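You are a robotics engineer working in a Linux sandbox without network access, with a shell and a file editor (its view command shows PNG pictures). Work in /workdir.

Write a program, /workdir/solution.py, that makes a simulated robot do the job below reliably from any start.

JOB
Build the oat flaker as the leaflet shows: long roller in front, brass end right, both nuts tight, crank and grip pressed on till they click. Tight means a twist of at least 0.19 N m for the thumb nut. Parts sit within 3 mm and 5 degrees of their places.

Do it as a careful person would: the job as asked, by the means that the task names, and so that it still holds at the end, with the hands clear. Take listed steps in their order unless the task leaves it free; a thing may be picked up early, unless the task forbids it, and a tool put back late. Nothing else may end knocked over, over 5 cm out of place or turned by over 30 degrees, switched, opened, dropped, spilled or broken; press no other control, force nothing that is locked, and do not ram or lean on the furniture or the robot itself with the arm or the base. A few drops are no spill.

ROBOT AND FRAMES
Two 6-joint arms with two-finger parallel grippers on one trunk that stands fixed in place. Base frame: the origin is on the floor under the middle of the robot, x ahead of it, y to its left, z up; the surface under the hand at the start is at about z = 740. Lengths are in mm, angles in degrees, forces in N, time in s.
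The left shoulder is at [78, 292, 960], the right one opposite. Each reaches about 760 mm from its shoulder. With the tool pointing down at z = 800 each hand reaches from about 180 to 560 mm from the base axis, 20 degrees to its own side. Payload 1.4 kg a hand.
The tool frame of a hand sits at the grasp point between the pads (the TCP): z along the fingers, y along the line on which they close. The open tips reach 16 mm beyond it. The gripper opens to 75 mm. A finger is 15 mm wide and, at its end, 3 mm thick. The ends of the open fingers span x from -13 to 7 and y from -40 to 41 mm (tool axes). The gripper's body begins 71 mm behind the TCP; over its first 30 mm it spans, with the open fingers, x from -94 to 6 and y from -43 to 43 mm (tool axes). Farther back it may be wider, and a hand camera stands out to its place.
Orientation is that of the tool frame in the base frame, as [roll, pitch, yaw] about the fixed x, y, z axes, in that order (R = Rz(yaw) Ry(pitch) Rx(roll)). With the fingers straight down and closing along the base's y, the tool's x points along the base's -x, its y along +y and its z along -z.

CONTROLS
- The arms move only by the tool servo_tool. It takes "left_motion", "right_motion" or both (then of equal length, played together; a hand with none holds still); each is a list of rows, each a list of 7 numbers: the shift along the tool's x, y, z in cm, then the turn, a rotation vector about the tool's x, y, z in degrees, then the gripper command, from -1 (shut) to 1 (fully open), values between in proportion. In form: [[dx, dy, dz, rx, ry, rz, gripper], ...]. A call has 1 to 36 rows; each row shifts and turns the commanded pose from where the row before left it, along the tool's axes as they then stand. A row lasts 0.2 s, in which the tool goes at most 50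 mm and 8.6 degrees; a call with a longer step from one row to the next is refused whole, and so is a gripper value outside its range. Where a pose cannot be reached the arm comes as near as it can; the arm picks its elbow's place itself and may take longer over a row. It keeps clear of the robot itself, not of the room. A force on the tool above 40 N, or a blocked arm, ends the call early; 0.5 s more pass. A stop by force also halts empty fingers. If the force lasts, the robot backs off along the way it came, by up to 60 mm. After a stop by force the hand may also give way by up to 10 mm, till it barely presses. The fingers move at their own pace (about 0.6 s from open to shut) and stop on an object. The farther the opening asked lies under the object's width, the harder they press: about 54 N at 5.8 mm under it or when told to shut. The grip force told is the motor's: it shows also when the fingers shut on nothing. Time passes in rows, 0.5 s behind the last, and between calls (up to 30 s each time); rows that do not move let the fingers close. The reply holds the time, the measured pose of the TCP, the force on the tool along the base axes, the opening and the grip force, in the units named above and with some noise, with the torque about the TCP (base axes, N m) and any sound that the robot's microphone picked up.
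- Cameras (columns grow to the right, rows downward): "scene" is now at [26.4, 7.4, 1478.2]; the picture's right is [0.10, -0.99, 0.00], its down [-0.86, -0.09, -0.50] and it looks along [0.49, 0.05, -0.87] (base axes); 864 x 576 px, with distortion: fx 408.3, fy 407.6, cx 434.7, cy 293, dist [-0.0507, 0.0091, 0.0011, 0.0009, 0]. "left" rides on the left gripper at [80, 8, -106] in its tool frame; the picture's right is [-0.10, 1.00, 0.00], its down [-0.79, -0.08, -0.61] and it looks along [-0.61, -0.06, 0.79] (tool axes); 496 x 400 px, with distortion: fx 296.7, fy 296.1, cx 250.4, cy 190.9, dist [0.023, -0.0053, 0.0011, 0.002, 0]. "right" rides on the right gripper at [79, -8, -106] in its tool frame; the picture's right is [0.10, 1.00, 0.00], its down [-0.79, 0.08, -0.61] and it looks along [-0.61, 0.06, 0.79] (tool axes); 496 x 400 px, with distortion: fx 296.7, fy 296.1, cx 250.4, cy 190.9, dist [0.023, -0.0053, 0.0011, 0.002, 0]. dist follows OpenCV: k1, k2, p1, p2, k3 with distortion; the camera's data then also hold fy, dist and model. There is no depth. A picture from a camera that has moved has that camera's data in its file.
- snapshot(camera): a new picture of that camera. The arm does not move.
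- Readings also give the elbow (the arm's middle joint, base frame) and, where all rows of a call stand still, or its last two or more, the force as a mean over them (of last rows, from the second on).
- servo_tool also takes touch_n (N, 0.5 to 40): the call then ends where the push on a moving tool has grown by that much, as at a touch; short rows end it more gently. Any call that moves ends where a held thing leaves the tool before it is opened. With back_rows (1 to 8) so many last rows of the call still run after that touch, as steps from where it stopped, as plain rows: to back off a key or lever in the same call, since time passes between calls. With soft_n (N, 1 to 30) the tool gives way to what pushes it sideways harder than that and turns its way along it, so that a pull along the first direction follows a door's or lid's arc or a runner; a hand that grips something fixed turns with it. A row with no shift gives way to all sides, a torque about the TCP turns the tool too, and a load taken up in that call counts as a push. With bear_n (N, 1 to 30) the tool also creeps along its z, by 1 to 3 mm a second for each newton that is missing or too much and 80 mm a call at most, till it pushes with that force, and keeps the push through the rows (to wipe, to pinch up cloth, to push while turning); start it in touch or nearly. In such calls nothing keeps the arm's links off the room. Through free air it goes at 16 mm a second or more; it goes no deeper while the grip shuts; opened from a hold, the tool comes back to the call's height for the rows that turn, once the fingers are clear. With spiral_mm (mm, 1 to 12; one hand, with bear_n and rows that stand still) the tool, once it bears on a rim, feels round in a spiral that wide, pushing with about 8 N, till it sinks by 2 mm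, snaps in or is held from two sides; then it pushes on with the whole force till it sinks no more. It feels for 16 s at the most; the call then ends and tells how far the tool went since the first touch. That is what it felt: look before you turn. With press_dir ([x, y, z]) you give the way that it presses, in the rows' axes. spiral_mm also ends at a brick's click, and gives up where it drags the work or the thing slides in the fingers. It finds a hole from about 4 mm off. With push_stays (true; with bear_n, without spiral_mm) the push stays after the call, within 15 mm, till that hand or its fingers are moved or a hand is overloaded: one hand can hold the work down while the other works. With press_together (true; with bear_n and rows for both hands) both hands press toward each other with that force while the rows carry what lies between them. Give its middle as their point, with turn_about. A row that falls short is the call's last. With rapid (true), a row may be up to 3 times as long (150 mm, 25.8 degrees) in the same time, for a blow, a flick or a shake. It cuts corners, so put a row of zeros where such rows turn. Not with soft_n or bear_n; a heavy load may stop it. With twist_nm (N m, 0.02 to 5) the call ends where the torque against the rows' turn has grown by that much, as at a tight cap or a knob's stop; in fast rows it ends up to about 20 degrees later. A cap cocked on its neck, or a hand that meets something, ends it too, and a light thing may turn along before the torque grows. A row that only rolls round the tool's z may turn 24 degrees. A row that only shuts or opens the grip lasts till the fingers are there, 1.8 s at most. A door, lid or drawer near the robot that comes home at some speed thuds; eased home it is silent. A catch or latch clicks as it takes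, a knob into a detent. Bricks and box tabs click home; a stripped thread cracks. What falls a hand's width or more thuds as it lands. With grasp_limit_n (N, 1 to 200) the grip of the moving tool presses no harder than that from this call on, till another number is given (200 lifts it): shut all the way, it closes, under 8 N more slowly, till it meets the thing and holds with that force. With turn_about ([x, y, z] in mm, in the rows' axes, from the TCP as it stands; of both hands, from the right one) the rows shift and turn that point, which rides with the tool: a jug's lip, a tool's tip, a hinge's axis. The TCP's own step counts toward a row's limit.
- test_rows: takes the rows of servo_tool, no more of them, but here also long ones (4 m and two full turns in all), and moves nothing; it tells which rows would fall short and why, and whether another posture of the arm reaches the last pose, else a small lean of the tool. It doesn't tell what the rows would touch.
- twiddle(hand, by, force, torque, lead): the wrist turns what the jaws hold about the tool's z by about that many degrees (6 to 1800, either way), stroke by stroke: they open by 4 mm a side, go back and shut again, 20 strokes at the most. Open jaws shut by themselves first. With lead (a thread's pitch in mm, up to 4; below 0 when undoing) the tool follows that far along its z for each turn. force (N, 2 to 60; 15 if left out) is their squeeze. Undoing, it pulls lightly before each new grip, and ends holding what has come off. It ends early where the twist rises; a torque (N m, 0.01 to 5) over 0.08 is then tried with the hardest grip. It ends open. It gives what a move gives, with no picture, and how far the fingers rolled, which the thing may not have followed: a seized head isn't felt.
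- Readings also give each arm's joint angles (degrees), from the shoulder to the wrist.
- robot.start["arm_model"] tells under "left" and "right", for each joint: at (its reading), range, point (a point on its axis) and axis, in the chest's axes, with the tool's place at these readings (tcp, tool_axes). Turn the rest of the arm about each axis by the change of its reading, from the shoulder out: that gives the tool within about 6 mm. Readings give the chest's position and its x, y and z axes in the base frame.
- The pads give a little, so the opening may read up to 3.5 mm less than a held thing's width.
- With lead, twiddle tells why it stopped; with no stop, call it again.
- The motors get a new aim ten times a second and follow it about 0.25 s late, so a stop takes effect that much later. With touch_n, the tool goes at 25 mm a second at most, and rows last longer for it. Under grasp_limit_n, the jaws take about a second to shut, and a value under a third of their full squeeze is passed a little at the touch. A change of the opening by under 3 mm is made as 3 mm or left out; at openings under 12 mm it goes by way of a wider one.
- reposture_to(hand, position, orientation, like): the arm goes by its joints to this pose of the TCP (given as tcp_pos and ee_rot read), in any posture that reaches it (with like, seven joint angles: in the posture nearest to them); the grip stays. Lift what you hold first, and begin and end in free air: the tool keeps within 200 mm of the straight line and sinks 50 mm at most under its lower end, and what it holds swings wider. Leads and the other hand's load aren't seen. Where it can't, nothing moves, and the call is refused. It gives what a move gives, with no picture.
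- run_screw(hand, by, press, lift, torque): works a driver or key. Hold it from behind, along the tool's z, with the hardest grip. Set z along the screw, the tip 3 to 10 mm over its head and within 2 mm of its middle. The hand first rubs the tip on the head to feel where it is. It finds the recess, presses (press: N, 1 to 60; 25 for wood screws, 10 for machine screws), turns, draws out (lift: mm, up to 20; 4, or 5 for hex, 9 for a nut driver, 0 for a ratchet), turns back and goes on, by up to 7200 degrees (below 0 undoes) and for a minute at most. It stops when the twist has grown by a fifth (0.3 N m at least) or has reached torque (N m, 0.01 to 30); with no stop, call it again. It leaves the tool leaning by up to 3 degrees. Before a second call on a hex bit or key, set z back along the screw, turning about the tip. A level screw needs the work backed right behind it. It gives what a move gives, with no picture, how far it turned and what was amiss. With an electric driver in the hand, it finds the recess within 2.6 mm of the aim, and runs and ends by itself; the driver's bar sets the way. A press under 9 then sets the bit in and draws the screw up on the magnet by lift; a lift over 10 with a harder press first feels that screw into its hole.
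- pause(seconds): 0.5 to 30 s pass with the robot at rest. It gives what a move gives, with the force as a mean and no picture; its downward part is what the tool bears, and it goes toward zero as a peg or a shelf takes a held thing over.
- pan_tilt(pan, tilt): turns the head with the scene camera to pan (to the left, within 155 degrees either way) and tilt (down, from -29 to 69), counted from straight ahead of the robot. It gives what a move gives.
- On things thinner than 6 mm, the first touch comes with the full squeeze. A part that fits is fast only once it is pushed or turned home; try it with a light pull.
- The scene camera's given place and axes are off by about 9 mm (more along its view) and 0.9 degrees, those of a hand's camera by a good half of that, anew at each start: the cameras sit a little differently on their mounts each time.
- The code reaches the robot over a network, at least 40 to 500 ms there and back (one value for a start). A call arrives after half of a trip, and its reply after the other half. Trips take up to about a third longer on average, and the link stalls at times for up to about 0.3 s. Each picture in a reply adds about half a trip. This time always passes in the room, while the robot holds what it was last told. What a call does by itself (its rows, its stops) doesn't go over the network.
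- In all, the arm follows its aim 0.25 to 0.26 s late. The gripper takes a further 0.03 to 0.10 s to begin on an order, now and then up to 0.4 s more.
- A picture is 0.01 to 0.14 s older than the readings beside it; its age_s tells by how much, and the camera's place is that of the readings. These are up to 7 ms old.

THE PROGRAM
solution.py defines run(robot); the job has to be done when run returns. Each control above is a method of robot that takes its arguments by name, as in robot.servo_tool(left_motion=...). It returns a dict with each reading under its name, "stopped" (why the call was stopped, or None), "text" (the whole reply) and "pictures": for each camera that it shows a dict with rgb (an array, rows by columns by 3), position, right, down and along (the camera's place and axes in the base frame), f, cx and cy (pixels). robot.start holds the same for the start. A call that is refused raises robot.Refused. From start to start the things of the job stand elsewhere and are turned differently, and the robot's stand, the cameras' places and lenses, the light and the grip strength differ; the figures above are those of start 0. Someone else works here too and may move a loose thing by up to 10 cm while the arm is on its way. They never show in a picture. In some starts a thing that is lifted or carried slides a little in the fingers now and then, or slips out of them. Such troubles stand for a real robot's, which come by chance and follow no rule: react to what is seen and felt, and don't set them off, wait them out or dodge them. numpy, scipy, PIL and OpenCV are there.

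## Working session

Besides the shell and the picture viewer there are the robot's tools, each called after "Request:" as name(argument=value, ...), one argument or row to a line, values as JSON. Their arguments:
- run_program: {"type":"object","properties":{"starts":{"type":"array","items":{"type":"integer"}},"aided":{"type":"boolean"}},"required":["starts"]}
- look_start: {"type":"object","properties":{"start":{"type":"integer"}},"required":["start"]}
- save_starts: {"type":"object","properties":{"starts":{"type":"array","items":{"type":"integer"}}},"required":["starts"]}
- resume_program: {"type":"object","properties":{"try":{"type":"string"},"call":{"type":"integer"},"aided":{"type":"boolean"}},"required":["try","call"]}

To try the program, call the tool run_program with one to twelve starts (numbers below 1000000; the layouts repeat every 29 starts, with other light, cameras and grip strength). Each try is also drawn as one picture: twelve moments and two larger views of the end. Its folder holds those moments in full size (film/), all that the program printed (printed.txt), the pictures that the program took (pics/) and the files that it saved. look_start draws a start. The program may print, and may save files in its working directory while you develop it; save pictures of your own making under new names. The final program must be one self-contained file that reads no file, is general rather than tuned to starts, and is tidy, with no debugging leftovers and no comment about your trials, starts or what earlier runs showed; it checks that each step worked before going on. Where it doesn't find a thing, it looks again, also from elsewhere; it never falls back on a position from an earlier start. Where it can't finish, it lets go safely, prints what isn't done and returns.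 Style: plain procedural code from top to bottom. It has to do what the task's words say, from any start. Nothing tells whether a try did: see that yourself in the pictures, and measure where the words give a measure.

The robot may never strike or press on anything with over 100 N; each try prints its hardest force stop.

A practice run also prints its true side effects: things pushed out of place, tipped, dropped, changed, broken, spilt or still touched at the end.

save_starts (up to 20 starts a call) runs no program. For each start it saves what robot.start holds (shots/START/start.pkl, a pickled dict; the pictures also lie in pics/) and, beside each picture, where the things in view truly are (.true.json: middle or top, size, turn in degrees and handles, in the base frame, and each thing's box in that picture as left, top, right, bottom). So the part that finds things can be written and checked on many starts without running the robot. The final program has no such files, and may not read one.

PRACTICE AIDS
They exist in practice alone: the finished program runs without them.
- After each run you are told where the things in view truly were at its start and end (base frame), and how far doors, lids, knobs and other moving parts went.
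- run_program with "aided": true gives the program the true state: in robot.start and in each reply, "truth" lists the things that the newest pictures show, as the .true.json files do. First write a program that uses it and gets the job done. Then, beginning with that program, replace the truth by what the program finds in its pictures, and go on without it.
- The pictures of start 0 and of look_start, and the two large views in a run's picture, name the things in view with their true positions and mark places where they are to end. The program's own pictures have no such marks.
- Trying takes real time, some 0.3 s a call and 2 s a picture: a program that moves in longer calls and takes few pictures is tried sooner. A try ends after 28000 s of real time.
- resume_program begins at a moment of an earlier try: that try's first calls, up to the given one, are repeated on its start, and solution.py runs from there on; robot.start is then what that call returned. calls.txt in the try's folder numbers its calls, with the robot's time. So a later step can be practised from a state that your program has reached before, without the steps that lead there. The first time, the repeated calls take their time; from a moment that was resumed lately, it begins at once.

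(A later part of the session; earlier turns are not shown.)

```bash
cd /workdir; cat src/f_find.py src/e_vision.py
```

```text
# ------------------------------------------------------------------ finding things

def colour_table():
    """How well each quantised colour suits each material."""
    grid = np.stack(np.meshgrid(*[np.arange(64)] * 3, indexing="ij"), -1).reshape(-1, 3) * TONE_STEP + TONE_LOW
    grid, table = (grid * (1, 1, 0.25)).astype(np.float32), []
    for tolerance, *line in PALETTE.values():
        line, away = np.array(line, np.float32) * (1, 1, 0.25), np.inf
        for a, b in zip(line, line[1:]):
            share = np.clip((grid - a) @ (b - a) / ((b - a) @ (b - a)), 0, 1)
            away = np.minimum(away, np.linalg.norm(grid - a - share[:, None] * (b - a), axis=1))
        table.append(1 / (1 + (away / tolerance / 1.3) ** 6))
    return np.array(table, np.float32).reshape(-1, 64, 64, 64)


TONE_LOW, TONE_STEP = np.array([-0.6, -1.3, -3.0]), np.array([0.028, 0.027, 0.056])
SUITS = colour_table()
TABLE_CELLS = np.array([(x, y, TABLE) for x in range(270, 680, 12) for y in range(-480, 600, 12)], float)


def camera_of(view):
    return where(view["rides"]) @ view["mount"]


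def known_shapes(skip):
    return [(PARTS[thing["kind"]], where(name)) for name, thing in things.items() if name != skip and thing["found"]]


def covers_for(view, skip=None):
    """All that may hide a thing in a picture, in the camera's frame."""
    back = inv(camera_of(view))
    known = [(shape, back @ T) for shape, T in known_shapes(skip)]
    return [(shape, T) for shape, T in view["shades"] + known if apply(T, shape["mid"])[2] > -shape["radius"]]


def covered(view, skip=None):
    """The mask of the pixels that show something known, with the picture's border."""
    mask = np.ones(view["rgb"].shape[:2], np.uint8)
    mask[1:-1, 1:-1] = 0
    for shape, T in covers_for(view, skip):
        for s in shape["solids"]:
            Q = apply(T, s["points"])
            if Q[:, 2].min() > 5:
                cv2.fillConvexPoly(mask, cv2.convexHull(np.round(pixels(view, Q)).astype(np.int32)), 1)
    return mask[None] > 0


def colour_maps(view):
    """How well each pixel suits each material, judged against the bare table."""
    if "colours" not in view:
        tone = np.log(cv2.GaussianBlur(view["rgb"].astype(np.float32), (0, 0), 0.6) + 10)
        Q = apply(inv(camera_of(view)), TABLE_CELLS)
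        uv = in_sight(view, Q, True, [])[1]
        uv = np.round(uv[~look_up(covered(view), 0, uv)]).astype(int)
        if len(uv) > 25 or view["rides"] not in belief["white"]:
            bare = tone[uv[:, 1], uv[:, 0]] if len(uv) else tone.reshape(-1, 3)
            belief["white"][view["rides"]] = np.median(bare[bare[:, 2] >= np.percentile(bare[:, 2], 30)], axis=0)
        tone -= belief["white"][view["rides"]]
        tone = np.stack([tone[..., 0] - tone[..., 1], tone[..., 2] - tone[..., 1], tone[..., 1]], -1)
        a, b, c = np.moveaxis(np.clip((tone - TONE_LOW) / TONE_STEP + 0.5, 0, 63).astype(int), -1, 0)
        view["colours"] = SUITS[:, a, b, c]
    return view["colours"]


def sight(shape, eye):
    """A few edge and face points of a shape that show from about this place."""
    eye = eye - shape["mid"]
    far = np.linalg.norm(eye)
    key = (*np.round(eye / far * 5), np.round(np.log2(far)))
    if key not in shape["sights"]:
        T, edge = shift(*-eye - shape["mid"]), shape["edge"]
        Q = apply(T, edge[:, :3])
        shows = ((edge[:, 6:9] * Q).sum(1) * (edge[:, 9:12] * Q).sum(1) < 0) | (edge[:, 12] == 0)
        shows[shows] = ~hidden(shape, T, Q[shows])
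        edges = thinned(shows * edge[:, 13] * np.linalg.norm(np.cross(edge[:, 3:6], Q), axis=1), 60)
        Q = apply(T, shape["skin"][::3])
        faces = 3 * thinned(np.maximum(-(shape["normals"][::3] * Q).sum(1), 0) * ~hidden(shape, T, Q), 24)
        shape["sights"][key] = edge[edges, :3], edge[edges, 3:6], shape["skin"][faces], shape["paint"][faces]
    return shape["sights"][key]


def sweep(view, shape, rest, middle, reach, mask):
    """Scores a shape lying in this way all over a part of the table. Returns the best poses with their scores."""
    back, eye = inv(camera_of(view)), camera_of(view)[:3, 3]
    far = max(np.linalg.norm(eye - middle), 150)
    pitch = max(min(shape["radius"] / 14, 9.0), 1.5 * far / view["f"])
    edges, colours = edge_map(view, int(np.clip(round(pitch * view["f"] / far / 2.2), 1, 5))), colour_maps(view)
    steps = np.arange(-reach, reach, pitch)
    cells = np.stack(np.meshgrid(steps + middle[0], steps + middle[1], [middle[2]]), -1).reshape(-1, 3)
    cells = cells[(cells[:, 0] > 200) & (cells[:, 0] < 860) & (np.linalg.norm(cells - middle, axis=1) < reach)]
    Q = apply(back, cells + apply(rest, shape["centre"]))
    index, uv = in_sight(view, Q, True, [])
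    size = int(0.7 * shape["radius"] * view["f"] / far) + 1
    paints, counts = np.unique(shape["paint"], return_counts=True)
    likely = cv2.blur(np.tensordot(counts / counts.sum(), colours[paints], 1) * ~mask[0], (size, size))
    busy = cv2.blur((edge_map(view, 1).max(0) > 0.4) * ~mask[0] * 1.0, (2 * size, 2 * size))
    cells = cells[index[(look_up(likely[None], 0, uv) > 0.12) & (look_up(busy[None], 0, uv) > min(0.12, 2.0 / size))]]
    upright_axis = [k for k in range(3) if abs(rest[2, k]) > 0.99]
    full = 1 if shape["spin"] in upright_axis else 180 if len(shape["twins"]) > 1 and 2 in upright_axis else 360
    yaws = np.arange(*shape.get("yaws", (0, full)), np.clip(np.degrees(1.3 * pitch / shape["radius"]), 3, 15))
    tiles, member = np.unique(np.round(cells / (far / 4)), axis=0, return_inverse=True)
    rows = []
    for tile in range(len(tiles)):
        spots = cells[member.ravel() == tile]
        centre, Q = spots.mean(0), apply(back, spots).astype(np.float32)[:, None]
        for yaw in yaws:
            T = turn(2, yaw) @ rest
            P, along, skin, paint = sight(shape, apply(inv(T), eye - centre))
            uv = pixels(view, Q + (apply(T, skin) @ back[:3, :3].T).astype(np.float32))
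            blind = look_up(mask, 0, uv)
            colour = np.where(blind, 0.4, look_up(colours, paint, uv)).mean(1)
            good = np.flatnonzero((colour > 0.45) & (blind.mean(1) < 0.75))
            if len(good):
                ends = pixels(view, apply(back @ shift(*centre) @ T, np.stack([P, P + along])))
                uv = pixels(view, Q[good] + (apply(T, P) @ back[:3, :3].T).astype(np.float32))
                edge = look_up(edges, direction((ends[1] - ends[0])[:, ::-1] * (-1, 1)), uv)
                score = np.where(look_up(mask, 0, uv), 0.15, edge).mean(1) * colour[good]
                rows += [(score[k], *spots[good[k]], yaw) for k in np.argsort(-score)[:6]]
    rows, best = np.array(rows).reshape(-1, 5), []
    while len(rows) and len(best) < 6:
        top = rows[rows[:, 0].argmax()]
        best.append((top[0], shift(*top[1:4]) @ turn(2, top[4]) @ rest))
        rows = rows[(np.linalg.norm(rows[:, 1:4] - top[1:4], axis=1) > 2.5 * pitch) | (np.abs(wrap(rows[:, 4] - top[4])) > 25)]
    return best


def judged(view, name, covers, start=None):
    """Fits a thing near where it is believed to be, and rates the fit by edges and colours."""
    shape = PARTS[things[name]["kind"]]
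    T, slope = relative(name, view["rides"])
    T, doubt = inv(view["mount"]) @ T, slope @ belief["cov"] @ slope.T
    if start is None:
        fit = match_shape(view, shape, T, doubt, covers)
    else:
        fit = fit_edges(view, shape, inv(camera_of(view)) @ start, T, doubt, covers, (4, 2.5, 1.5, 1))
    fit.update(slope=slope, merit=0.0, trust=0.0)
    if fit["quality"] > 0:
        index, uv, area = seen_skin(view, shape, fit["pose"], covers)
        suits = look_up(colour_maps(view), shape["paint"][index], uv)
        fit["colour"] = (suits @ area + 8) / (area.sum() + 10)
        fit["merit"] = fit["quality"] * min(1.0, 0.15 + fit["colour"] / 0.8) - 0.003 * fit["strain"]
        fit["trust"] = fit["quality"] * min(1.0, 0.6 + 0.6 * fit["colour"]) - 0.003 * fit["strain"]
    return fit


def nearest_alike(shape, T, to):
    """Of the poses in which a shape looks as at T, the nearest to another."""
    poses = T @ shape["alike"]
    T = poses[np.einsum("nij,ij->n", poses[:, :3, :3], to[:3, :3]).argmax()]
    if shape["spin"] is None:
        return T
    return T @ turn(shape["spin"], np.degrees(untwist(inv(T) @ to)[3 + shape["spin"]]))


def lay(name, T, mm=4.0, degrees=6.0):
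    """Believes a thing to lie on the table at about this pose."""
    put(name, None, T, spread((mm, mm, 0.3), (0.4, 0.4, degrees)), upright(T, PARTS[things[name]["kind"]]["centre"]))


def whole_length(view, shape, T):
    """How many pixels of edge a shape would show in a picture without bounds or covers."""
    boundless = dict(view, rgb=np.empty((3000, 3000, 0)), cx=1500, cy=1500)
    return seen_edges(boundless, shape, T, [])[3].sum() + 1e-9


def search(view, name, middle=(450, 50), reach=620, least=0.47):
    """Looks for a thing on the table round a place. Where it is not seen, the belief stays as it was."""
    thing, shape = things[name], PARTS[things[name]["kind"]]
    before, cov = dict(thing), belief["cov"].copy()
    mask, covers = covered(view, name), covers_for(view, name)
    rests = shape["rests"][:None if thing["fell"] else shape["usual"]]
    poses = [found for rest in rests for found in sweep(view, shape, rest, np.array([*middle[:2], TABLE]), reach, mask)]
    fits = []
    for _, T in sorted(poses, key=lambda found: -found[0])[:10]:
        lay(name, T)
        fit = judged(view, name, covers, T)
        if fit["merit"] > 0:
            pose = camera_of(view) @ fit["pose"]
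            clash = (any(clearance(shape, pose, other, U, 0) < -5 for other, U in known_shapes(name))
                     or any(gap(pose, U)[0] < 12 for kind, U in belief["phantoms"] if kind == thing["kind"]))
            fit["rank"] = -1 if clash else fit["merit"] - 0.25 * max(0.9 - fit["length"] / whole_length(view, shape, fit["pose"]), 0)
            fits.append((fit, T))
    fit, T = max(fits, key=lambda pair: pair[0]["rank"], default=(dict(rank=-1), None))
    thing.update(before)
    belief["cov"] = cov
    if fit["rank"] < least:
        return None
    if thing["found"] and thing["parent"] is None:
        same = judged(view, name, covers, nearest_alike(shape, camera_of(view) @ fit["pose"], where(name)))
        if same["quality"] > fit["quality"] - 0.04 and same["strain"] < 22:
            take_fit(same, same["slope"])
            return fit
    lay(name, T)
    take_fit(fit, fit["slope"])
    thing["found"] = True
    return fit


def shown(view, name):
    """How many pixels of a thing's edges ought to show in a picture."""
    return seen_edges(view, PARTS[things[name]["kind"]], inv(camera_of(view)) @ where(name), covers_for(view, name))[3].sum()


def track(view, name, mover, sd, axes, least=0.42):
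    """Fits a thing after `mover`, which it is or rides on, may have shifted by about `sd` or, rarely, much more."""
    cov, covers, fits = belief["cov"], covers_for(view, name), []
    for scale in (1, 6):
        belief["cov"] = cov.copy()
        loosen(mover, sd * scale, axes)
        fits.append((judged(view, name, covers), belief["cov"]))
    near, far = fits[0][0], fits[1][0]
    fit, belief["cov"] = fits[int(far["trust"] > max(near["trust"] + 0.04 + 20 / (far["length"] + 1), least + 0.05))]
    if fit["trust"] > least:
        take_fit(fit, fit["slope"])
    return fit["trust"] > least


def confirm(view, names, least=0.45):
    """Fits the named things that show well enough, the plainest first. Returns the merit of each."""
    sizes = {name: shown(view, name) for name in names if things[name]["found"]}
    merits = {}
    for name in sorted(sizes, key=sizes.get, reverse=True):
        if sizes[name] > 70:
            fit = judged(view, name, covers_for(view, name))
            merits[name] = fit["merit"]
            if fit["merit"] > least:
                take_fit(fit, fit["slope"])
    return merits


def tie_in(view):
    """Finds a camera's pose from all things in its picture at once, while that pose is still in much doubt."""
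    back = inv(camera_of(view))
    sizes = {name: shown(view, name) for name, thing in things.items() if thing["found"] and name != "leaflet"}
    plainest = max(sizes, key=sizes.get)
    shape, rows = PARTS[things[plainest]["kind"]], []
    for name in sizes:
        own, T = PARTS[things[name]["kind"]], inv(where(plainest)) @ where(name)
        edge = own["edge"][seen_edges(view, own, back @ where(name), covers_for(view, name))[0]]
        rows.append(np.c_[apply(T, edge[:, :3]), edge[:, 3:6] @ T[:3, :3].T, np.zeros((len(edge), 7)), edge[:, 13]])
    whole, T = dict(edge=np.vstack(rows), mid=np.zeros(3), radius=0), back @ where(plainest)
    slope = relative(plainest, view["rides"])[1]
    doubt = slope @ belief["cov"] @ slope.T
    starts = [T] + guesses(view, whole, T, doubt, view["shades"], 8) + guesses(view, shape, T, doubt, view["shades"], 8)
    fits = [fit_edges(view, whole, start, T, doubt, view["shades"], (8, 5, 3, 2)) for start in starts]
    best = max(fits, key=lambda fit: fit["quality"] - 0.002 * fit.get("strain", 0))
    if best["quality"] > 0.6:
        learn(slope, untwist(inv(T) @ best["pose"]), np.diag(spread(1.5, 0.5) ** 2))
        confirm(view, sizes, 0.52)
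    return best["quality"] > 0.6


# ------------------------------------------------------------------ matching shapes to pictures

def camera_place(picture):
    u, _, v = np.linalg.svd(np.array([picture["right"], picture["down"], picture["along"]]).T)
    T = shift(*picture["position"])
    T[:3, :3] = u @ v
    return T


def pixels(view, Q):
    z = np.maximum(Q[..., 2], 1.0)
    x, y = Q[..., 0] / z, Q[..., 1] / z
    k1, k2, p1, p2 = view["dist"][:4]
    r = np.minimum(x * x + y * y, 2.5)
    gain = 1 + k1 * r + k2 * r * r
    return np.stack([view["f"] * (x * gain + 2 * p1 * x * y + p2 * (r + 2 * x * x)) + view["cx"],
                     view["fy"] * (y * gain + p1 * (r + 2 * y * y) + 2 * p2 * x * y) + view["cy"]], -1)


def hidden(shape, T, Q):
    """Which points Q, in the camera's frame, lie behind the shape at pose T."""
    out = np.zeros(len(Q), bool)
    middle = apply(T, shape["mid"])
    share = np.clip(Q @ middle / (Q * Q).sum(1), 0, 1)
    near = np.linalg.norm(Q * share[:, None] - middle, axis=1) < shape["radius"]
    if near.any():
        planes = shape["planes"]
        ahead = planes[:, :, :3] @ (T[:3, :3].T @ T[:3, 3]) - planes[:, :, 3] - 0.2
        pace = planes[:, :, :3] @ (Q[near] @ T[:3, :3]).T
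        share = ahead[:, :, None] / np.where(np.abs(pace) < 1e-9, 1e-9, pace)
        enters = np.where(pace <= -1e-9, share, 0).max(1)
        leaves = np.where(pace > -1e-9, share, 1).min(1)
        out[near] = (np.maximum(enters, 0) < np.minimum(leaves, 1)).any(0)
    return out


def in_sight(view, Q, chosen, covers):
    """Of the chosen points, those that are in the picture and not covered."""
    uv = pixels(view, Q)
    height, width = view["rgb"].shape[:2]
    chosen = np.flatnonzero(chosen & (Q[:, 2] > 20) & (uv > 2).all(1) & (uv < (width - 3, height - 3)).all(1))
    for shape, T in covers:
        if len(chosen):
            chosen = chosen[~hidden(shape, T, Q[chosen])]
    return chosen, uv[chosen]


def seen_edges(view, shape, T, covers):
    """The edge points of a shape that show: index, pixel, normal in the picture and length in pixels."""
    edge, R = shape["edge"], T[:3, :3]
    Q = apply(T, edge[:, :3])
    outline = (edge[:, 6:9] @ R.T * Q).sum(1) * (edge[:, 9:12] @ R.T * Q).sum(1) < 0
    index, uv = in_sight(view, Q, outline | (edge[:, 12] == 0), [(shape, T), *covers])
    along = (pixels(view, Q[index] + 0.1 * edge[index, 3:6] @ R.T) - uv) * 10
    scale = np.linalg.norm(along, axis=1) + 1e-9
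    return index, uv, along[:, ::-1] * (-1, 1) / scale[:, None], scale * edge[index, 13]


def seen_skin(view, shape, T, covers):
    """The face points of a shape that show: index, pixel and area in pixels."""
    Q = apply(T, shape["skin"])
    facing = -(shape["normals"] @ T[:3, :3].T * Q).sum(1)
    index, uv = in_sight(view, Q, facing > 0, [(shape, T), *covers])
    return index, uv, shape["patch"] * view["f"] ** 2 * facing[index] / Q[index, 2] ** 3


def edge_slope(view, T, P, normal):
    """How far edge points move along their normals in the picture when the shape is twisted."""
    Q = apply(T, P)
    pull = normal * (view["f"], view["fy"]) / Q[:, 2:]
    pull = np.c_[pull, -(pull * Q[:, :2]).sum(1) / Q[:, 2]] @ T[:3, :3]
    return np.c_[pull, np.cross(P, pull)]


def edge_peaks(view, uv, normal, reach):
    """Places and strengths of the steps in brightness or colour along each normal."""
    s = np.arange(-reach - 1, reach + 1.01, 0.5)
    line = 0
    for aside in (-1.2, 0, 1.2):
        at = (uv[:, None] + s[:, None] * normal[:, None] + aside * (normal[:, ::-1] * (1, -1))[:, None]).astype(np.float32)
        line = line + cv2.remap(view["tone"], at[..., 0], at[..., 1], cv2.INTER_LINEAR, borderMode=cv2.BORDER_REPLICATE) / 3
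    line = np.exp(line)
    step = np.linalg.norm(line[:, 2:] - line[:, :-2], axis=2)
    before, here, after = step[:, :-2], step[:, 1:-1], step[:, 2:]
    peak = (here > before) & (here >= after)
    contrast = (here / line[:, 2:-2].mean(2)) ** 2
    return (s[2:-2] + 0.25 * peak * (before - after) / np.minimum(before - 2 * here + after, -1e-6),
            peak * contrast / (contrast + 0.06 ** 2))


def fit_edges(view, shape, T, expected, doubt, covers, widths=(3, 2, 1)):
    """Draws a shape onto the edges of the picture, held near its expected pose by the covariance `doubt`."""
    hold = np.linalg.inv(doubt + np.diag(spread(0.1, 0.05) ** 2))
    for width in widths:
        index, uv, normal, length = seen_edges(view, shape, T, covers)
        if length.sum() < 25:
            return dict(pose=T, quality=0.0, length=0.0)
        place, strength = edge_peaks(view, uv, normal, int(2.5 * width + 1))
        P, share, rows = shape["edge"][index, :3], np.minimum(length / 6, 1), np.arange(len(index))
        for narrow in (width, 0.8 * width, 0.65 * width):
            miss = place - ((pixels(view, apply(T, P)) - uv) * normal).sum(1)[:, None]
            match = strength * np.exp(-0.5 * (miss / narrow) ** 2)
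            miss, match = miss[rows, match.argmax(1)], match.max(1)
            slope = edge_slope(view, T, P, normal)
            weight = match * share / max(narrow, 0.7) ** 2
            info, pull = slope.T @ (slope * weight[:, None]), slope.T @ (weight * miss)
            step = np.linalg.solve(info + hold, pull - hold @ untwist(inv(expected) @ T))
            T = T @ twist(step)
    off = untwist(inv(expected) @ T)
    return dict(pose=T, quality=match @ share / share.sum(), length=length.sum(), info=info,
                pull=pull - info @ step + info @ off, strain=off @ hold @ off)


def edge_map(view, blur):
    """Edge strength for each of 12 directions of the normal, flattened."""
    if ("edges", blur) not in view:
        gx, gy = (cv2.Sobel(view["tone"], cv2.CV_32F, k, 1 - k, scale=1 / 8) for k in (1, 0))
        xx, yy, xy = (gx * gx).sum(2), (gy * gy).sum(2), (gx * gy).sum(2)
        layers = []
        for a in np.arange(12) * np.pi / 12:
            power = np.maximum(np.cos(a) ** 2 * xx + np.sin(a) ** 2 * yy + np.sin(2 * a) * xy, 0)
            layer = np.sqrt(power) / (np.sqrt(power) + 0.08) * (power / (xx + yy + 1e-9)) ** 4
            layer = cv2.dilate(layer.astype(np.float32), np.ones((2 * int(blur) - 1,) * 2, np.uint8))
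            layers.append(cv2.GaussianBlur(layer, (0, 0), 0.8 * blur))
        view["edges", blur] = np.array(layers)
    return view["edges", blur]


def thinned(weights, most):
    return np.searchsorted(np.cumsum(weights), (np.arange(most) + 0.5) / most * weights.sum())


def direction(normal):
    return np.round(np.arctan2(normal[:, 1], normal[:, 0]) * 12 / np.pi).astype(int) % 12


def look_up(maps, layer, uv):
    at = np.round(uv).astype(int)
    return maps[layer, np.clip(at[..., 1], 0, maps.shape[1] - 1), np.clip(at[..., 0], 0, maps.shape[2] - 1)]


def guesses(view, shape, T, doubt, covers, count=4):
    """The poses within the doubt about T whose edges match the picture best."""
    index, uv, normal, length = seen_edges(view, shape, T, covers)
    if length.sum() < 25:
        return []
    few = thinned(length, 120)
    P, normal = shape["edge"][index[few], :3], normal[few]
    root = np.linalg.cholesky(doubt + np.diag(spread(0.01, 0.01) ** 2))
    _, sizes, ways = np.linalg.svd(edge_slope(view, T, P, normal) @ root / np.sqrt(len(P)), full_matrices=False)
    if sizes[0] < 0.8:
        return [T]
    pitch = 1.5
    while np.prod(2 * np.floor(3.2 * sizes / pitch) + 1) > 30000:
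        pitch *= 1.15
    grid = np.array(list(itertools.product(*[np.arange(-int(3.2 * s / pitch), int(3.2 * s / pitch) + 1) * pitch / s for s in sizes])))
    grid = grid[(grid ** 2).sum(1) < 14]
    steps = grid @ ways @ root.T
    turned = np.cross(steps[:, None, 3:], P)
    Q = apply(T, P + steps[:, None, :3] + turned + np.cross(steps[:, None, 3:], turned) / 2)
    score = look_up(edge_map(view, 1 if pitch < 2.5 else 2 if pitch < 5 else 3), direction(normal), pixels(view, Q)).mean(1)
    score -= 0.002 * (grid ** 2).sum(1)
    found = []
    while len(found) < count and score.max() > 0:
        best = score.argmax()
        found.append(T @ twist(steps[best]))
        score[np.linalg.norm((grid - grid[best]) * sizes, axis=1) < 2 * pitch] = 0
    return found


def match_shape(view, shape, T, doubt, covers):
    fits = [fit_edges(view, shape, start, T, doubt, covers) for start in guesses(view, shape, T, doubt, covers)]
    return max(fits, key=lambda fit: fit["quality"] - 0.003 * fit.get("strain", 0), default=dict(quality=0.0, length=0.0))


def take_fit(fit, slope):
    """Feeds a fit into the filter; `slope` belongs to the pose that the fit was held to."""
    sizes, ways = np.linalg.eigh(fit["info"])
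    root = (ways * np.sqrt(np.maximum(sizes, 1e-9))).T
    noise = 2 * np.eye(6) + root @ np.diag(spread(0.15, 0.1) ** 2) @ root.T
    learn(root @ slope, np.linalg.solve(root.T, fit["pull"]), noise)


FINGER_OUTLINE = np.array([[4.43, 24.97, -60.0], [8.61, 23.29, -55.11], [7.74, 6.65, -12.86], [6.55, 2.5, 15.94],
                           [5.79, -0.03, 15.97], [-4.84, -0.03, 15.98], [-18.23, -0.11, 0.09],
                           [-36.24, 1.11, -19.99], [-54.53, 2.05, -41.99]])


def finger_edges(width):
    rows = []
    for side in (-1, 1):
        line = FINGER_OUTLINE * (1, side, 1) + (0, side * width / 2, 0)
        for a, b, n in zip(line, line[1:], (3, 14, 10, 2, 4, 5, 6, 6)):
            rows += [[*(a + (b - a) * (k + 0.5) / n), *(b - a) / np.linalg.norm(b - a), *[0] * 7, 3] for k in range(n)]
    return dict(edge=np.array(rows), mid=np.zeros(3), radius=0)


def find_mount(view, hand, width):
    """The place of a hand's camera, from the outline of the fingers in its picture."""
    fit = match_shape(view, finger_edges(width), inv(MOUNT[hand]), np.diag(spread((4, 4, 6), 0.3) ** 2), [])
    return inv(fit["pose"]) if fit["quality"] > 0.45 else None


FINGER_SHADES = {side: hull_of([solid([(x, side * y, z) for z, back, front, thick in cut for x in (back, front) for y in (-0.6, thick)])
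                                for cut in (((17, -5.5, 7.3, 3.5), (-13, -31, 8.7, 7.7)),
                                            ((-13, -31, 8.7, 7.7), (-55, -68, 9.5, 24.5), (-66, -94, 9.5, 26)))]) for side in (1, -1)}
RAIL_SHADE = hull_of([box((-20, 9.5), (-38, 27), (-80, -62))])
PALM_SHADE = hull_of([box((-94, -2), 48, (-110, -70))])


def own_shades(hand, width):
    """What a hand hides from its own camera, in the tool's frame."""
    rail = shift(y=width / 2) if hand == "left" else shift(y=11 - width / 2)
    return [(FINGER_SHADES[1], shift(y=width / 2)), (FINGER_SHADES[-1], shift(y=-width / 2)), (RAIL_SHADE, rail), (PALM_SHADE, EYE)]


def new_view(picture):
    return dict(picture, tone=cv2.GaussianBlur(np.log(picture["rgb"].astype(np.float32) + 30), (0, 0), 0.6))
```

```bash
cd /workdir; cat src/a_geom.py src/b_model.py src/c_arm.py; cat dev/wrap.py dev/build.py dev/ed.py
```

```text
"""Builds the oat flaker: base, cheeks, bearings, rollers, keepers, deck, nuts, crank, grip, hopper, lid, box.

Lengths are in mm and angles in degrees unless a name says otherwise. Poses are 4x4 matrices.
"""
import itertools

import cv2
import numpy as np
from scipy.spatial import ConvexHull

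TABLE = 740.0
HANDS = ("left", "right")
SIDE = {"left": 1, "right": -1}
EYE = np.eye(4)


# ------------------------------------------------------------------ poses

def shift(x=0.0, y=0.0, z=0.0):
    T = np.eye(4)
    T[:3, 3] = x, y, z
    return T


def turn(axis, angle):
    c, s = np.cos(np.radians(angle)), np.sin(np.radians(angle))
    i, j = (axis + 1) % 3, (axis + 2) % 3
    T = np.eye(4)
    T[i, i], T[i, j], T[j, i], T[j, j] = c, -s, s, c
    return T


def inv(T):
    U = np.eye(4)
    U[:3, :3] = T[:3, :3].T
    U[:3, 3] = -T[:3, :3].T @ T[:3, 3]
    return U


def apply(T, P):
    return np.asarray(P, float) @ T[:3, :3].T + T[:3, 3]


def twist(d):
    """The pose for a shift d[:3] and a rotation vector d[3:] in radians."""
    T = shift(*d[:3])
    T[:3, :3] = cv2.Rodrigues(np.array(d[3:], float))[0]
    return T


def untwist(T):
    R = T[:3, :3]
    w = np.array([R[2, 1] - R[1, 2], R[0, 2] - R[2, 0], R[1, 0] - R[0, 1]]) / 2
    if np.trace(R) < 2.999:
        w = cv2.Rodrigues(R)[0].ravel()
    return np.concatenate([T[:3, 3], w])


def adjoint(T):
    """Carries a small twist from the frame T to the frame that T is given in."""
    x, y, z = T[:3, 3]
    A = np.zeros((6, 6))
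    A[:3, :3] = A[3:, 3:] = T[:3, :3]
    A[:3, 3:] = np.array([[0, -z, y], [z, 0, -x], [-y, x, 0]]) @ T[:3, :3]
    return A


def gap(A, B):
    """Distance and angle between two poses."""
    cosine = (np.trace(A[:3, :3].T @ B[:3, :3]) - 1) / 2
    return np.linalg.norm(A[:3, 3] - B[:3, 3]), np.degrees(np.arccos(np.clip(cosine, -1, 1)))


def blend(A, B, share):
    return A @ twist(share * untwist(inv(A) @ B))


def frame(origin, y, z):
    y, z = np.array(y, float) / np.linalg.norm(y), np.array(z, float) / np.linalg.norm(z)
    T = shift(*origin)
    T[:3, :3] = np.array([np.cross(y, z), y, z]).T
    return T


def heading(v):
    return np.degrees(np.arctan2(v[1], v[0]))


def wrap(angle):
    return (angle + 180) % 360 - 180


def spread(mm, degrees):
    """Standard deviations of a twist from one or three lengths and one or three angles."""
    return np.concatenate([np.ones(3) * mm, np.radians(np.ones(3) * degrees)])


# ------------------------------------------------------------------ shapes

def solid(points, colour=None, smooth=False):
    points = np.array(points, float)
    hull = ConvexHull(points)
    planes, label = np.unique(np.round(hull.equations, 4) + 0.0, axis=0, return_inverse=True)
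    normals = planes[label.ravel(), :3]
    edges = []
    for i, triangle in enumerate(hull.simplices):
        for k, j in enumerate(hull.neighbors[i]):
            bend = normals[i] @ normals[j]
            if i < j and bend < 0.9999:
                edges.append((*np.delete(triangle, k), normals[i], normals[j], smooth and bend > 0.8))
    return dict(points=points, planes=planes, edges=edges, faces=(points[hull.simplices], normals), colour=colour)


def box(x, y, z, colour=None):
    """A block; each extent is a pair of limits or a half width."""
    limits = [(-a, a) if np.isscalar(a) else a for a in (x, y, z)]
    return solid(list(itertools.product(*limits)), colour)


def ring(axis, centre, radius, at, n=20):
    a = np.arange(n) * 2 * np.pi / n
    return np.insert(np.c_[centre[0] + radius * np.cos(a), centre[1] + radius * np.sin(a)], axis, at, axis=1)


def rod(axis, centre, radius, span, colour=None, n=20):
    return solid(np.vstack([ring(axis, centre, radius, at, n) for at in span]), colour, True)


def depth(planes, P):
    """Signed distance (a lower bound outside) from each solid to each point."""
    return (planes[:, :, :3] @ P.T + planes[:, :, 3:]).max(1)


def hull_of(solids, step=4.0):
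    """Solids with points along their edges, for telling what touches what."""
    planes = np.zeros((len(solids), max(len(s["planes"]) for s in solids), 4))
    planes[:, :, 3] = -1e6
    wire = []
    for i, s in enumerate(solids):
        planes[i, :len(s["planes"])] = s["planes"]
        for a, b, *_ in s["edges"]:
            a, b = s["points"][a], s["points"][b]
            wire.append(np.linspace(a, b, 2 + int(np.linalg.norm(b - a) / step)))
    wire = np.vstack(wire)
    wire = wire[np.unique(np.round(wire / (step / 3)), axis=0, return_index=True)[1]]
    points = np.vstack([s["points"] for s in solids])
    low, high = points.min(0), points.max(0)
    return dict(solids=solids, planes=planes, wire=wire, points=points, low=low, high=high,
                mid=(low + high) / 2, radius=np.linalg.norm(points - (low + high) / 2, axis=1).max())


def clearance(a, A, b, B, most):
    """Distance between shape a at pose A and shape b at pose B, as far as it is under `most`."""
    T = inv(A) @ B
    middle = T[:3, :3] @ b["mid"] + T[:3, 3]
    if np.linalg.norm(middle - np.clip(middle, a["low"], a["high"])) > b["radius"] + most:
        return most
    for shape, P in ((a, apply(T, b["wire"])), (b, apply(inv(T), a["wire"]))):
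        P = P[((P > shape["low"] - most) & (P < shape["high"] + most)).all(1)]
        if len(P):
            most = min(most, depth(shape["planes"], P).min())
        if most < 0:
            break
    return most


# Each material's colours beside the table's: a tolerance and a line of (log R/G, log B/G, log G) from lit to shaded.
PALETTE = dict(paper=(0.12, (-0.05, 0.1, 0.35), (0.05, -0.05, -0.1), (0.1, -0.1, -1.0)),
               cream=(0.06, (0.02, -0.04, 0.15), (0.08, -0.14, -0.3), (0.12, -0.17, -1.2)),
               steel=(0.09, (-0.06, 0.14, 0.25), (0.03, -0.02, -0.6), (0.2, -0.2, -1.1)),
               wood=(0.1, (0.11, -0.23, 0.12), (0.33, -0.38, -0.65), (0.6, -0.7, -1.6), (0.6, -0.4, -2.3)),
               green=(0.13, (-0.2, -0.1, -0.45), (-0.42, -0.2, -1.0), (-0.15, -0.15, -2.2)),
               bronze=(0.19, (0.3, -0.3, -0.6), (0.5, -0.55, -1.0), (0.62, -1.05, -1.3), (0.85, -0.6, -2.1), (0.6, 0.0, -2.8)),
               brass=(0.13, (0.08, -0.33, 0.05), (0.3, -0.7, -0.7), (0.42, -1.1, -1.2), (0.4, -0.7, -1.9)),
               brown=(0.13, (0.2, -0.08, -0.7), (0.4, -0.27, -1.1), (0.4, -0.22, -1.8), (0.2, 0.0, -2.6)),
               red=(0.16, (0.42, -0.12, -0.25), (0.8, -0.35, -0.8), (1.1, -0.55, -1.5), (1.1, -0.2, -2.4)))


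def model(solids, holes=(), step=2.5):
    """A shape with the edges that show in pictures and coloured points on its faces.

    An edge row holds: point, direction, the normals of both faces, whether it is a facet of a round face, length.
    """
    shape = hull_of(solids, 3.0)
    rows = []
    for s in solids:
        for a, b, first, second, smooth in s["edges"]:
            a, b = s["points"][a], s["points"][b]
            length = np.linalg.norm(b - a)
            n = max(1, round(length / step))
            rows += [[*(a + (b - a) * (k + 0.5) / n), *(b - a) / length, *first, *second, smooth, length / n] for k in range(n)]
    rows = np.array(rows)
    angle = (np.arange(24)[:, None] + 0.5) * np.pi / 12
    around = rows[:, None, :3] + 0.2 * (np.cos(angle) * rows[:, None, 6:9] + np.sin(angle) * np.cross(rows[:, 3:6], rows[:, 6:9])[:, None])
    deep = depth(shape["planes"], around.reshape(-1, 3))
    inside = (deep.min(0) < 0).reshape(-1, 24)
    colours = np.array([s["colour"] for s in solids])[deep.argmin(0)].reshape(-1, 24)
    mixed = np.array([len(set(c[i])) > 1 for c, i in zip(colours, inside)])
    rows = rows[~inside.all(1) & ((inside.sum(1) != 12) | mixed | (rows[:, 12] > 0))]
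    rows = rows[np.sort(np.unique(np.round(rows[:, :3] * 2), axis=0, return_index=True)[1])]
    for axis, centre, radius, at in holes:
        P = ring(axis, centre, radius, at, 12)
        along = (np.roll(P, -1, 0) - np.roll(P, 1, 0)) / radius
        rows = np.vstack([rows, np.c_[P, along, np.zeros((12, 7)), np.full(12, radius / 2)]])
    corners = np.vstack([s["faces"][0] for s in solids])
    normals = np.vstack([s["faces"][1] for s in solids])
    paint = np.concatenate([[list(PALETTE).index(s["colour"])] * len(s["faces"][1]) for s in solids])
    area = np.linalg.norm(np.cross(corners[:, 1] - corners[:, 0], corners[:, 2] - corners[:, 0]), axis=1) / 2
    picks = np.searchsorted(np.cumsum(area), (np.arange(900) + 0.5) / 900 * area.sum())
    P = np.einsum("ni,nik->nk", np.random.default_rng(0).dirichlet(np.ones(3), 900), corners[picks])
    outer = depth(shape["planes"], P + 0.3 * normals[picks]).min(0) > 0
    return dict(shape, edge=rows, skin=P[outer], normals=normals[picks][outer], paint=paint[picks][outer], patch=area.sum() / 900,
                sights={})


# ------------------------------------------------------------------ the arms

DOWN = turn(1, 180)
UPPER_ARM, FOREARM, WRIST = 264.0, 252.2, 74.0
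TOOL = shift(44.0, 0, 166.3)
JOINT_AXES = (2, 1, 1, 1, 0, 2)
LINKS = (None, shift(20), shift(z=UPPER_ARM), shift(z=FOREARM), shift(z=WRIST), EYE)
JOINT_LOW = np.array([-125, -70, 16, -69, -83, -113.0])
JOINT_HIGH = np.array([125, 113, 150, 97, 83, 113.0])
STIFFNESS = np.radians([80, 80, 80, 10, 10, 10]) * 1000
FRICTION = np.array([0.25, 0.45, -0.45, 0.3, 0.25, 0.2])
MOUNT = {"right": np.array([[0.0976, -0.7872, -0.6089, 79.5], [0.9952, 0.0772, 0.0597, -7.8],
                            [0.0, -0.6118, 0.791, -105.8], [0, 0, 0, 1]])}
MOUNT["left"] = np.diag([1, -1, 1, 1.0]) @ MOUNT["right"] @ np.diag([-1, 1, 1, 1.0])


def shoulder(hand):
    return shift(60, 300 * SIDE[hand], 960)


def chain(hand, q):
    """The frames of the six joints and of the tool."""
    frames, T = [], shoulder(hand)
    for link, axis, angle in zip(LINKS, JOINT_AXES, q):
        T = (T if link is None else T @ link) @ turn(axis, angle)
        frames.append(T)
    return frames + [T @ TOOL]


def joints_for(hand, T):
    """Joint angles, elbow up, that bring the tool to T or stretch the arm toward it. T may be an array of poses."""
    x, y, z = (T[..., k, 3] - T[..., k, :3] @ TOOL[:3, 3] - shoulder(hand)[k, 3] for k in range(3))
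    yaw = np.arctan2(y, x)
    c, s = np.cos(yaw), np.sin(yaw)
    across = [c * T[..., 1, k] - s * T[..., 0, k] for k in range(3)]
    pitch = np.arctan2(c * T[..., 0, 2] + s * T[..., 1, 2], T[..., 2, 2])
    out, up = np.hypot(x, y) - 20 - WRIST * np.sin(pitch), z - WRIST * np.cos(pitch)
    elbow = np.arccos(np.clip((out ** 2 + up ** 2 - UPPER_ARM ** 2 - FOREARM ** 2) / (2 * UPPER_ARM * FOREARM), -1, 1))
    lift = np.arctan2(out, up) - np.arctan2(FOREARM * np.sin(elbow), UPPER_ARM + FOREARM * np.cos(elbow))
    swing, roll = -np.arcsin(np.clip(across[2], -1, 1)), np.arctan2(across[0], across[1])
    return wrap(np.degrees(np.stack([yaw, lift, elbow, pitch - lift - elbow, swing, roll], -1)))


FINGER_SECTIONS = ((16.0, -5.0, 6.3, 3.0), (0.0, -18.5, 7.2, 5.0), (-13.0, -30.0, 7.8, 7.0),
                   (-42.0, -62.0, 8.5, 19.0), (-56.0, -94.0, 9.0, 25.0), (-70.0, -94.0, 9.0, 26.0))


def finger_shape(side):
    cuts = [[(x, side * y, z) for x in (back, front) for y in (0, thick)] for z, back, front, thick in FINGER_SECTIONS]
    return hull_of([solid(a + b) for a, b in zip(cuts, cuts[1:])], 3.0)


FINGERS = {side: finger_shape(side) for side in (1, -1)}
PALM = hull_of([box((-95, 9), 46, (-101, -68)), rod(2, (-44, 0), 32, (-200, -101), n=12)], 6.0)
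LENS = hull_of([box(17, 17, (-30, 4))], 6.0)
STALK = hull_of([solid([(x + a, y, z + b) for x, z in ((-15, -150), (85, -120)) for a, b in ((0, 0), (3, 12), (1, -6))
                        for y in (-14, 14)])], 6.0)
WRIST_MOTOR = hull_of([rod(0, (0, 0), 34, (-36, 98), n=12)], 8.0)
WRIST_LINK = hull_of([box((-38, 70), 40, (-36, 45))], 8.0)
FOREARM_LINK = hull_of([box((-45, 35), 32, (0, FOREARM))], 12.0)
UPPER_LINK = hull_of([box(45, 45, (-40, UPPER_ARM + 40))], 30.0)


def finger_shapes(T, width):
    return [(FINGERS[side], T @ shift(y=side * width / 2), 0.0) for side in FINGERS]


def robot_shapes(hand, T, width):
    """The solid parts of a hand and its arm, each with its pose and the berth it is given."""
    frames = chain(hand, joints_for(hand, T))
    return finger_shapes(T, width) + [
        (PALM, T, 4.0), (LENS, T @ MOUNT[hand], 5.0), (STALK, T, 5.0), (WRIST_LINK, frames[3] @ turn(2, 180), 10.0),
        (WRIST_MOTOR, frames[3] @ shift(z=WRIST) @ turn(2, 180), 10.0), (FOREARM_LINK, frames[2], 10.0)]


# ================= dev wrapper (not part of the final program)
import pickle, time, traceback, base64, zlib, os
np.set_printoptions(precision=1, suppress=True, linewidth=250)
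DEV = dict(depth=0, calls=0, view=None, t=0.0, f=None, truth=None)
def log(*a):
    if DEV["f"] is None: DEV["f"] = open("log.txt", "w")
    print("%4d %5.0f %s%s" % (DEV["calls"], DEV["t"], " " * DEV["depth"], " ".join(map(str, a))), file=DEV["f"], flush=True)
def tw(T):
    d = untwist(T); return np.r_[d[:3], np.degrees(d[3:])]
def flush_view():
    v = DEV["view"]
    if v is None: return
    DEV["view"] = None
    try:
        back = inv(camera_of(v))
        rec = dict(call=v["call"], snap=DEV["snaps"], rides=v["rides"], mount=v["mount"], cam=camera_of(v), truth=v["truth"], lens={k: v[k] for k in ("f", "fy", "cx", "cy", "dist")},
                   things={n: (t["kind"], back @ where(n), t["parent"]) for n, t in things.items() if t["found"]},
                   width={h: arms[h]["width"] for h in HANDS}, tool={h: where(h) for h in HANDS}, reading={h: arms[h]["reading"] for h in HANDS})
        with open("looks.pkl", "ab") as f: pickle.dump(rec, f)
    except Exception: traceback.print_exc()
class Spy:
    def __init__(s, r): s.r = r; s.start = r.start; s.Refused = r.Refused
    def __getattr__(s, k):
        f = getattr(s.r, k)
        def g(**kw):
            flush_view()
            out = f(**kw); DEV["calls"] += 1; DEV["snaps"] = DEV.get("snaps", 0) + (k == "snapshot"); DEV["t"] = out.get("time_s", DEV["t"]); DEV["truth"] = out.get("truth")
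            if k not in ("snapshot", "servo_tool") or out.get("stopped") or "out of reach" in out["text"] or any(w in out["text"] for w in ("click", "thud", "crack", "sound")):
                log("CALL", k, {a: b for a, b in kw.items() if "motion" not in a}, "|", " ".join(l for l in out["text"].split("\n") if not l.startswith(("left_", "right_", "chest", "head", "time_s")))[:700])
            if k != "snapshot":
                with open("calls.pkl", "ab") as f2: pickle.dump((DEV["calls"], k, kw, {a: b for a, b in out.items() if a not in ("pictures", "truth")}, {h: arms[h]["aim"] for h in arms}), f2)
            return out
        return g
def short(a):
    if isinstance(a, Spy): return ""
    if isinstance(a, dict) and "rgb" in a: return ""
    if isinstance(a, dict) and "side" in a: return "[%s side%d h%d]" % (a["hand"], a["side"], a["height"])
    if isinstance(a, dict) and "opening" in a: return "[%s g%d open%.0f cost%.1f way%s]" % (a["hand"], a["g"], a["opening"], a["cost"], np.round(a["way"]))
    if isinstance(a, dict) and "host" in a: return "<%s>" % a["name"]
    if isinstance(a, dict) and "merit" in a: return "q%.2f c%.2f m%.2f" % (a["quality"], a.get("colour", 0), a["merit"])
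    if isinstance(a, dict): return str({k: round(float(v), 2) for k, v in a.items()}) if all(np.isscalar(v) and not isinstance(v, str) for v in a.values()) else "{..}"
    if isinstance(a, np.ndarray) and a.ndim == 1 and a.size > 3: return "%.0f..%.0f" % (a[0], a[-1])
    if isinstance(a, list) and len(a) > 6 and np.isscalar(a[0]): return "%.0f*%d" % (a[0], len(a))
    if isinstance(a, np.ndarray): return str(np.round(a[:3, 3])) if a.shape == (4, 4) else str(np.round(a)) if a.size < 4 else ""
    if isinstance(a, (list, tuple, set)): return "(" + ",".join(short(x) for x in list(a)[:4]) + ")"
    return "%.1f" % a if isinstance(a, float) else str(a)
def fit_state(fit):
    T = inv(where(fit["host"]) @ fit["local"]) @ where(fit["name"]); R = fit["local"][:3, :3]; d = tw(T); a = arms[fit["hand"]]
    return "off %s rot %s F %s" % (R @ d[:3], R @ d[3:], np.round(a["force"]))
def trace(name, enter=True):
    f = globals().get(name)
    if f is None: return
    def g(*a, **kw):
        t0 = time.process_time(); args = " ".join(filter(None, map(short, a)))
        if enter: log(name, args); DEV["depth"] += 1
        try: out = f(*a, **kw)
        finally: DEV["depth"] -= enter
        dt = time.process_time() - t0
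        fit = [x for x in a if isinstance(x, dict) and "host" in x and things[x["name"]]["parent"] in HANDS]
        if not enter or out is not None or fit: log(name, args if not enter else "", "->", short(out) if out is not None else "", fit_state(fit[0]) if fit else "", "(%.0fs)" % dt if dt > 2 else "")
        return out
    globals()[name] = g
for _n in "survey refresh hunt take set_down move_aside fetch insert pass_gate slide_to let_go check_seated check_place wiggle".split() + EXTRA_TRACE: trace(_n)
for _n in "search travel push inspect common_grasp stopover set_opening".split() + EXTRA_LEAF: trace(_n, False)
_look, _track, _confirm = look, track, confirm
def look(robot, camera):
    v = _look(robot, camera); v["call"] = DEV["calls"]; v["truth"] = DEV["truth"]; DEV["view"] = v; return v
def track(view, name, mover, *a, **kw):
    b = inv(camera_of(view)) @ where(name); out = _track(view, name, mover, *a, **kw)
    log("track", name, out, " ".join(DEV.get("j", [])[-2:]), "moved", tw(inv(b) @ inv(camera_of(view)) @ where(name))); return out
_judged = judged
def judged(*a, **kw):
    f = _judged(*a, **kw); DEV["j"] = DEV.get("j", [])[-1:] + ["m%.2f/q%.2f/L%d/s%.0f" % (f["merit"], f["quality"], f["length"], f.get("strain", 0))]; return f
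def confirm(view, names, *a, **kw):
    out = _confirm(view, names, *a, **kw)
    if out: log("confirm", " ".join("%s:%.2f" % (n.replace(" ", ""), m) for n, m in out.items()))
    return out
def save_state(tag):
    pickle.dump(dict(arms=arms, things=things, belief=belief, calls=DEV["calls"]), open("state_%s.pkl" % tag, "wb"))
def load_state(robot):
    s = pickle.loads(zlib.decompress(base64.b85decode(STATE)))
    arms.update(s["arms"]); things.update(s["things"]); belief.update(s["belief"]); DEV["calls"] = s["calls"]; belief.setdefault("clicks", 0)
    for a in arms.values(): a.setdefault("exit", None); a.setdefault("trail", np.zeros(6))
    for t in things.values(): t.setdefault("vouched", False)
_run, _begin, _survey = run, begin, survey
def _marked(k, step):
    def g(robot, *a):
        if not FIRST <= k <= LAST: return
        log("==== STEP", k, STEPS[k][0]); t0 = time.time()
        try: step(robot, *a)
        except Mishap as e:
            log("MISHAP", e); DEV["mis", k] = DEV.get(("mis", k), 0) + 1
            if DEV["mis", k] > int(MOST):
                if k < 9: raise RuntimeError("too many mishaps: %s" % e)
                log("==== SKIPPED", k); print("skipped", k); return
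            raise
        log("==== DONE", k, "%.0fs" % (time.time() - t0)); save_state("%02d" % (k + 1)); DEV["done"] = k
    return g
def run(robot):
    global begin, survey, STEPS
    robot = Spy(robot); t0 = time.time()
    if STATE: begin, survey = load_state, lambda robot: None
    else:
        def survey(robot): _survey(robot); save_state("00")
    ALL = [(s[0], _marked(k, s[1]), *s[2:]) for k, s in enumerate(STEPS)]
    names = STEPS
    class Part(list):
        def __iter__(s): return iter(ALL[FIRST:LAST + 1])
    STEPS = Part(names)
    try: (AFTER or _run)(robot)
    except Exception:
        log(traceback.format_exc()); print(traceback.format_exc()[-500:])
    flush_view(); save_state("end")
    print("last step done", DEV.get("done"), "calls", DEV["calls"], "real %.0f cpu %.0f sim %.0f" % (time.time() - t0, time.process_time(), DEV["t"]))
# build.py final | build.py dev [last] | build.py resume RUN FIRST [last] ; env AFTER=file defines AFTER(robot)
import sys,glob,os,pickle,zlib,base64
code=''.join(open(f).read() for f in sorted(glob.glob('/workdir/src/[a-y]_*.py')))
if sys.argv[1]!='final':
    state,first,last=None,0,99
    if sys.argv[1]=='resume':
        tag=sys.argv[3]; raw=open('/workdir/runs/%s/state_%s.pkl'%(sys.argv[2],tag if not tag.isdigit() else '%02d'%int(tag)),'rb').read(); state=base64.b85encode(zlib.compress(raw)); first=int(tag) if tag.isdigit() else 0
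        print('resume at call',pickle.loads(raw)['calls']); last=int(sys.argv[4]) if len(sys.argv)>4 else 99
    elif len(sys.argv)>2: last=int(sys.argv[2])
    code+=('\nSTATE=%r\nFIRST,LAST=%d,%d\nAFTER=None\nMOST='+os.environ.get('MOST','6')+'\nEXTRA_TRACE=%r\nEXTRA_LEAF=%r\n')%(state,first,last,open('/workdir/dev/trace.txt').readline().split(),open('/workdir/dev/trace.txt').readlines()[1].split())+open('/workdir/dev/wrap.py').read()
    if os.environ.get('AFTER'): code+=open(os.environ['AFTER']).read()
compile(code,'solution.py','exec'); open('/workdir/solution.py','w').write(code)
def sub(f,a,b,n=1):
    f='/workdir/'+f; s=open(f).read(); assert a in s,(f,a); open(f,'w').write(s.replace(a,b,n))
def between(f,a,b,new):
    f='/workdir/'+f; s=open(f).read(); i=s.index(a); j=s.index(b,i) if b else len(s); open(f,'w').write(s[:i]+new+s[j:])
```

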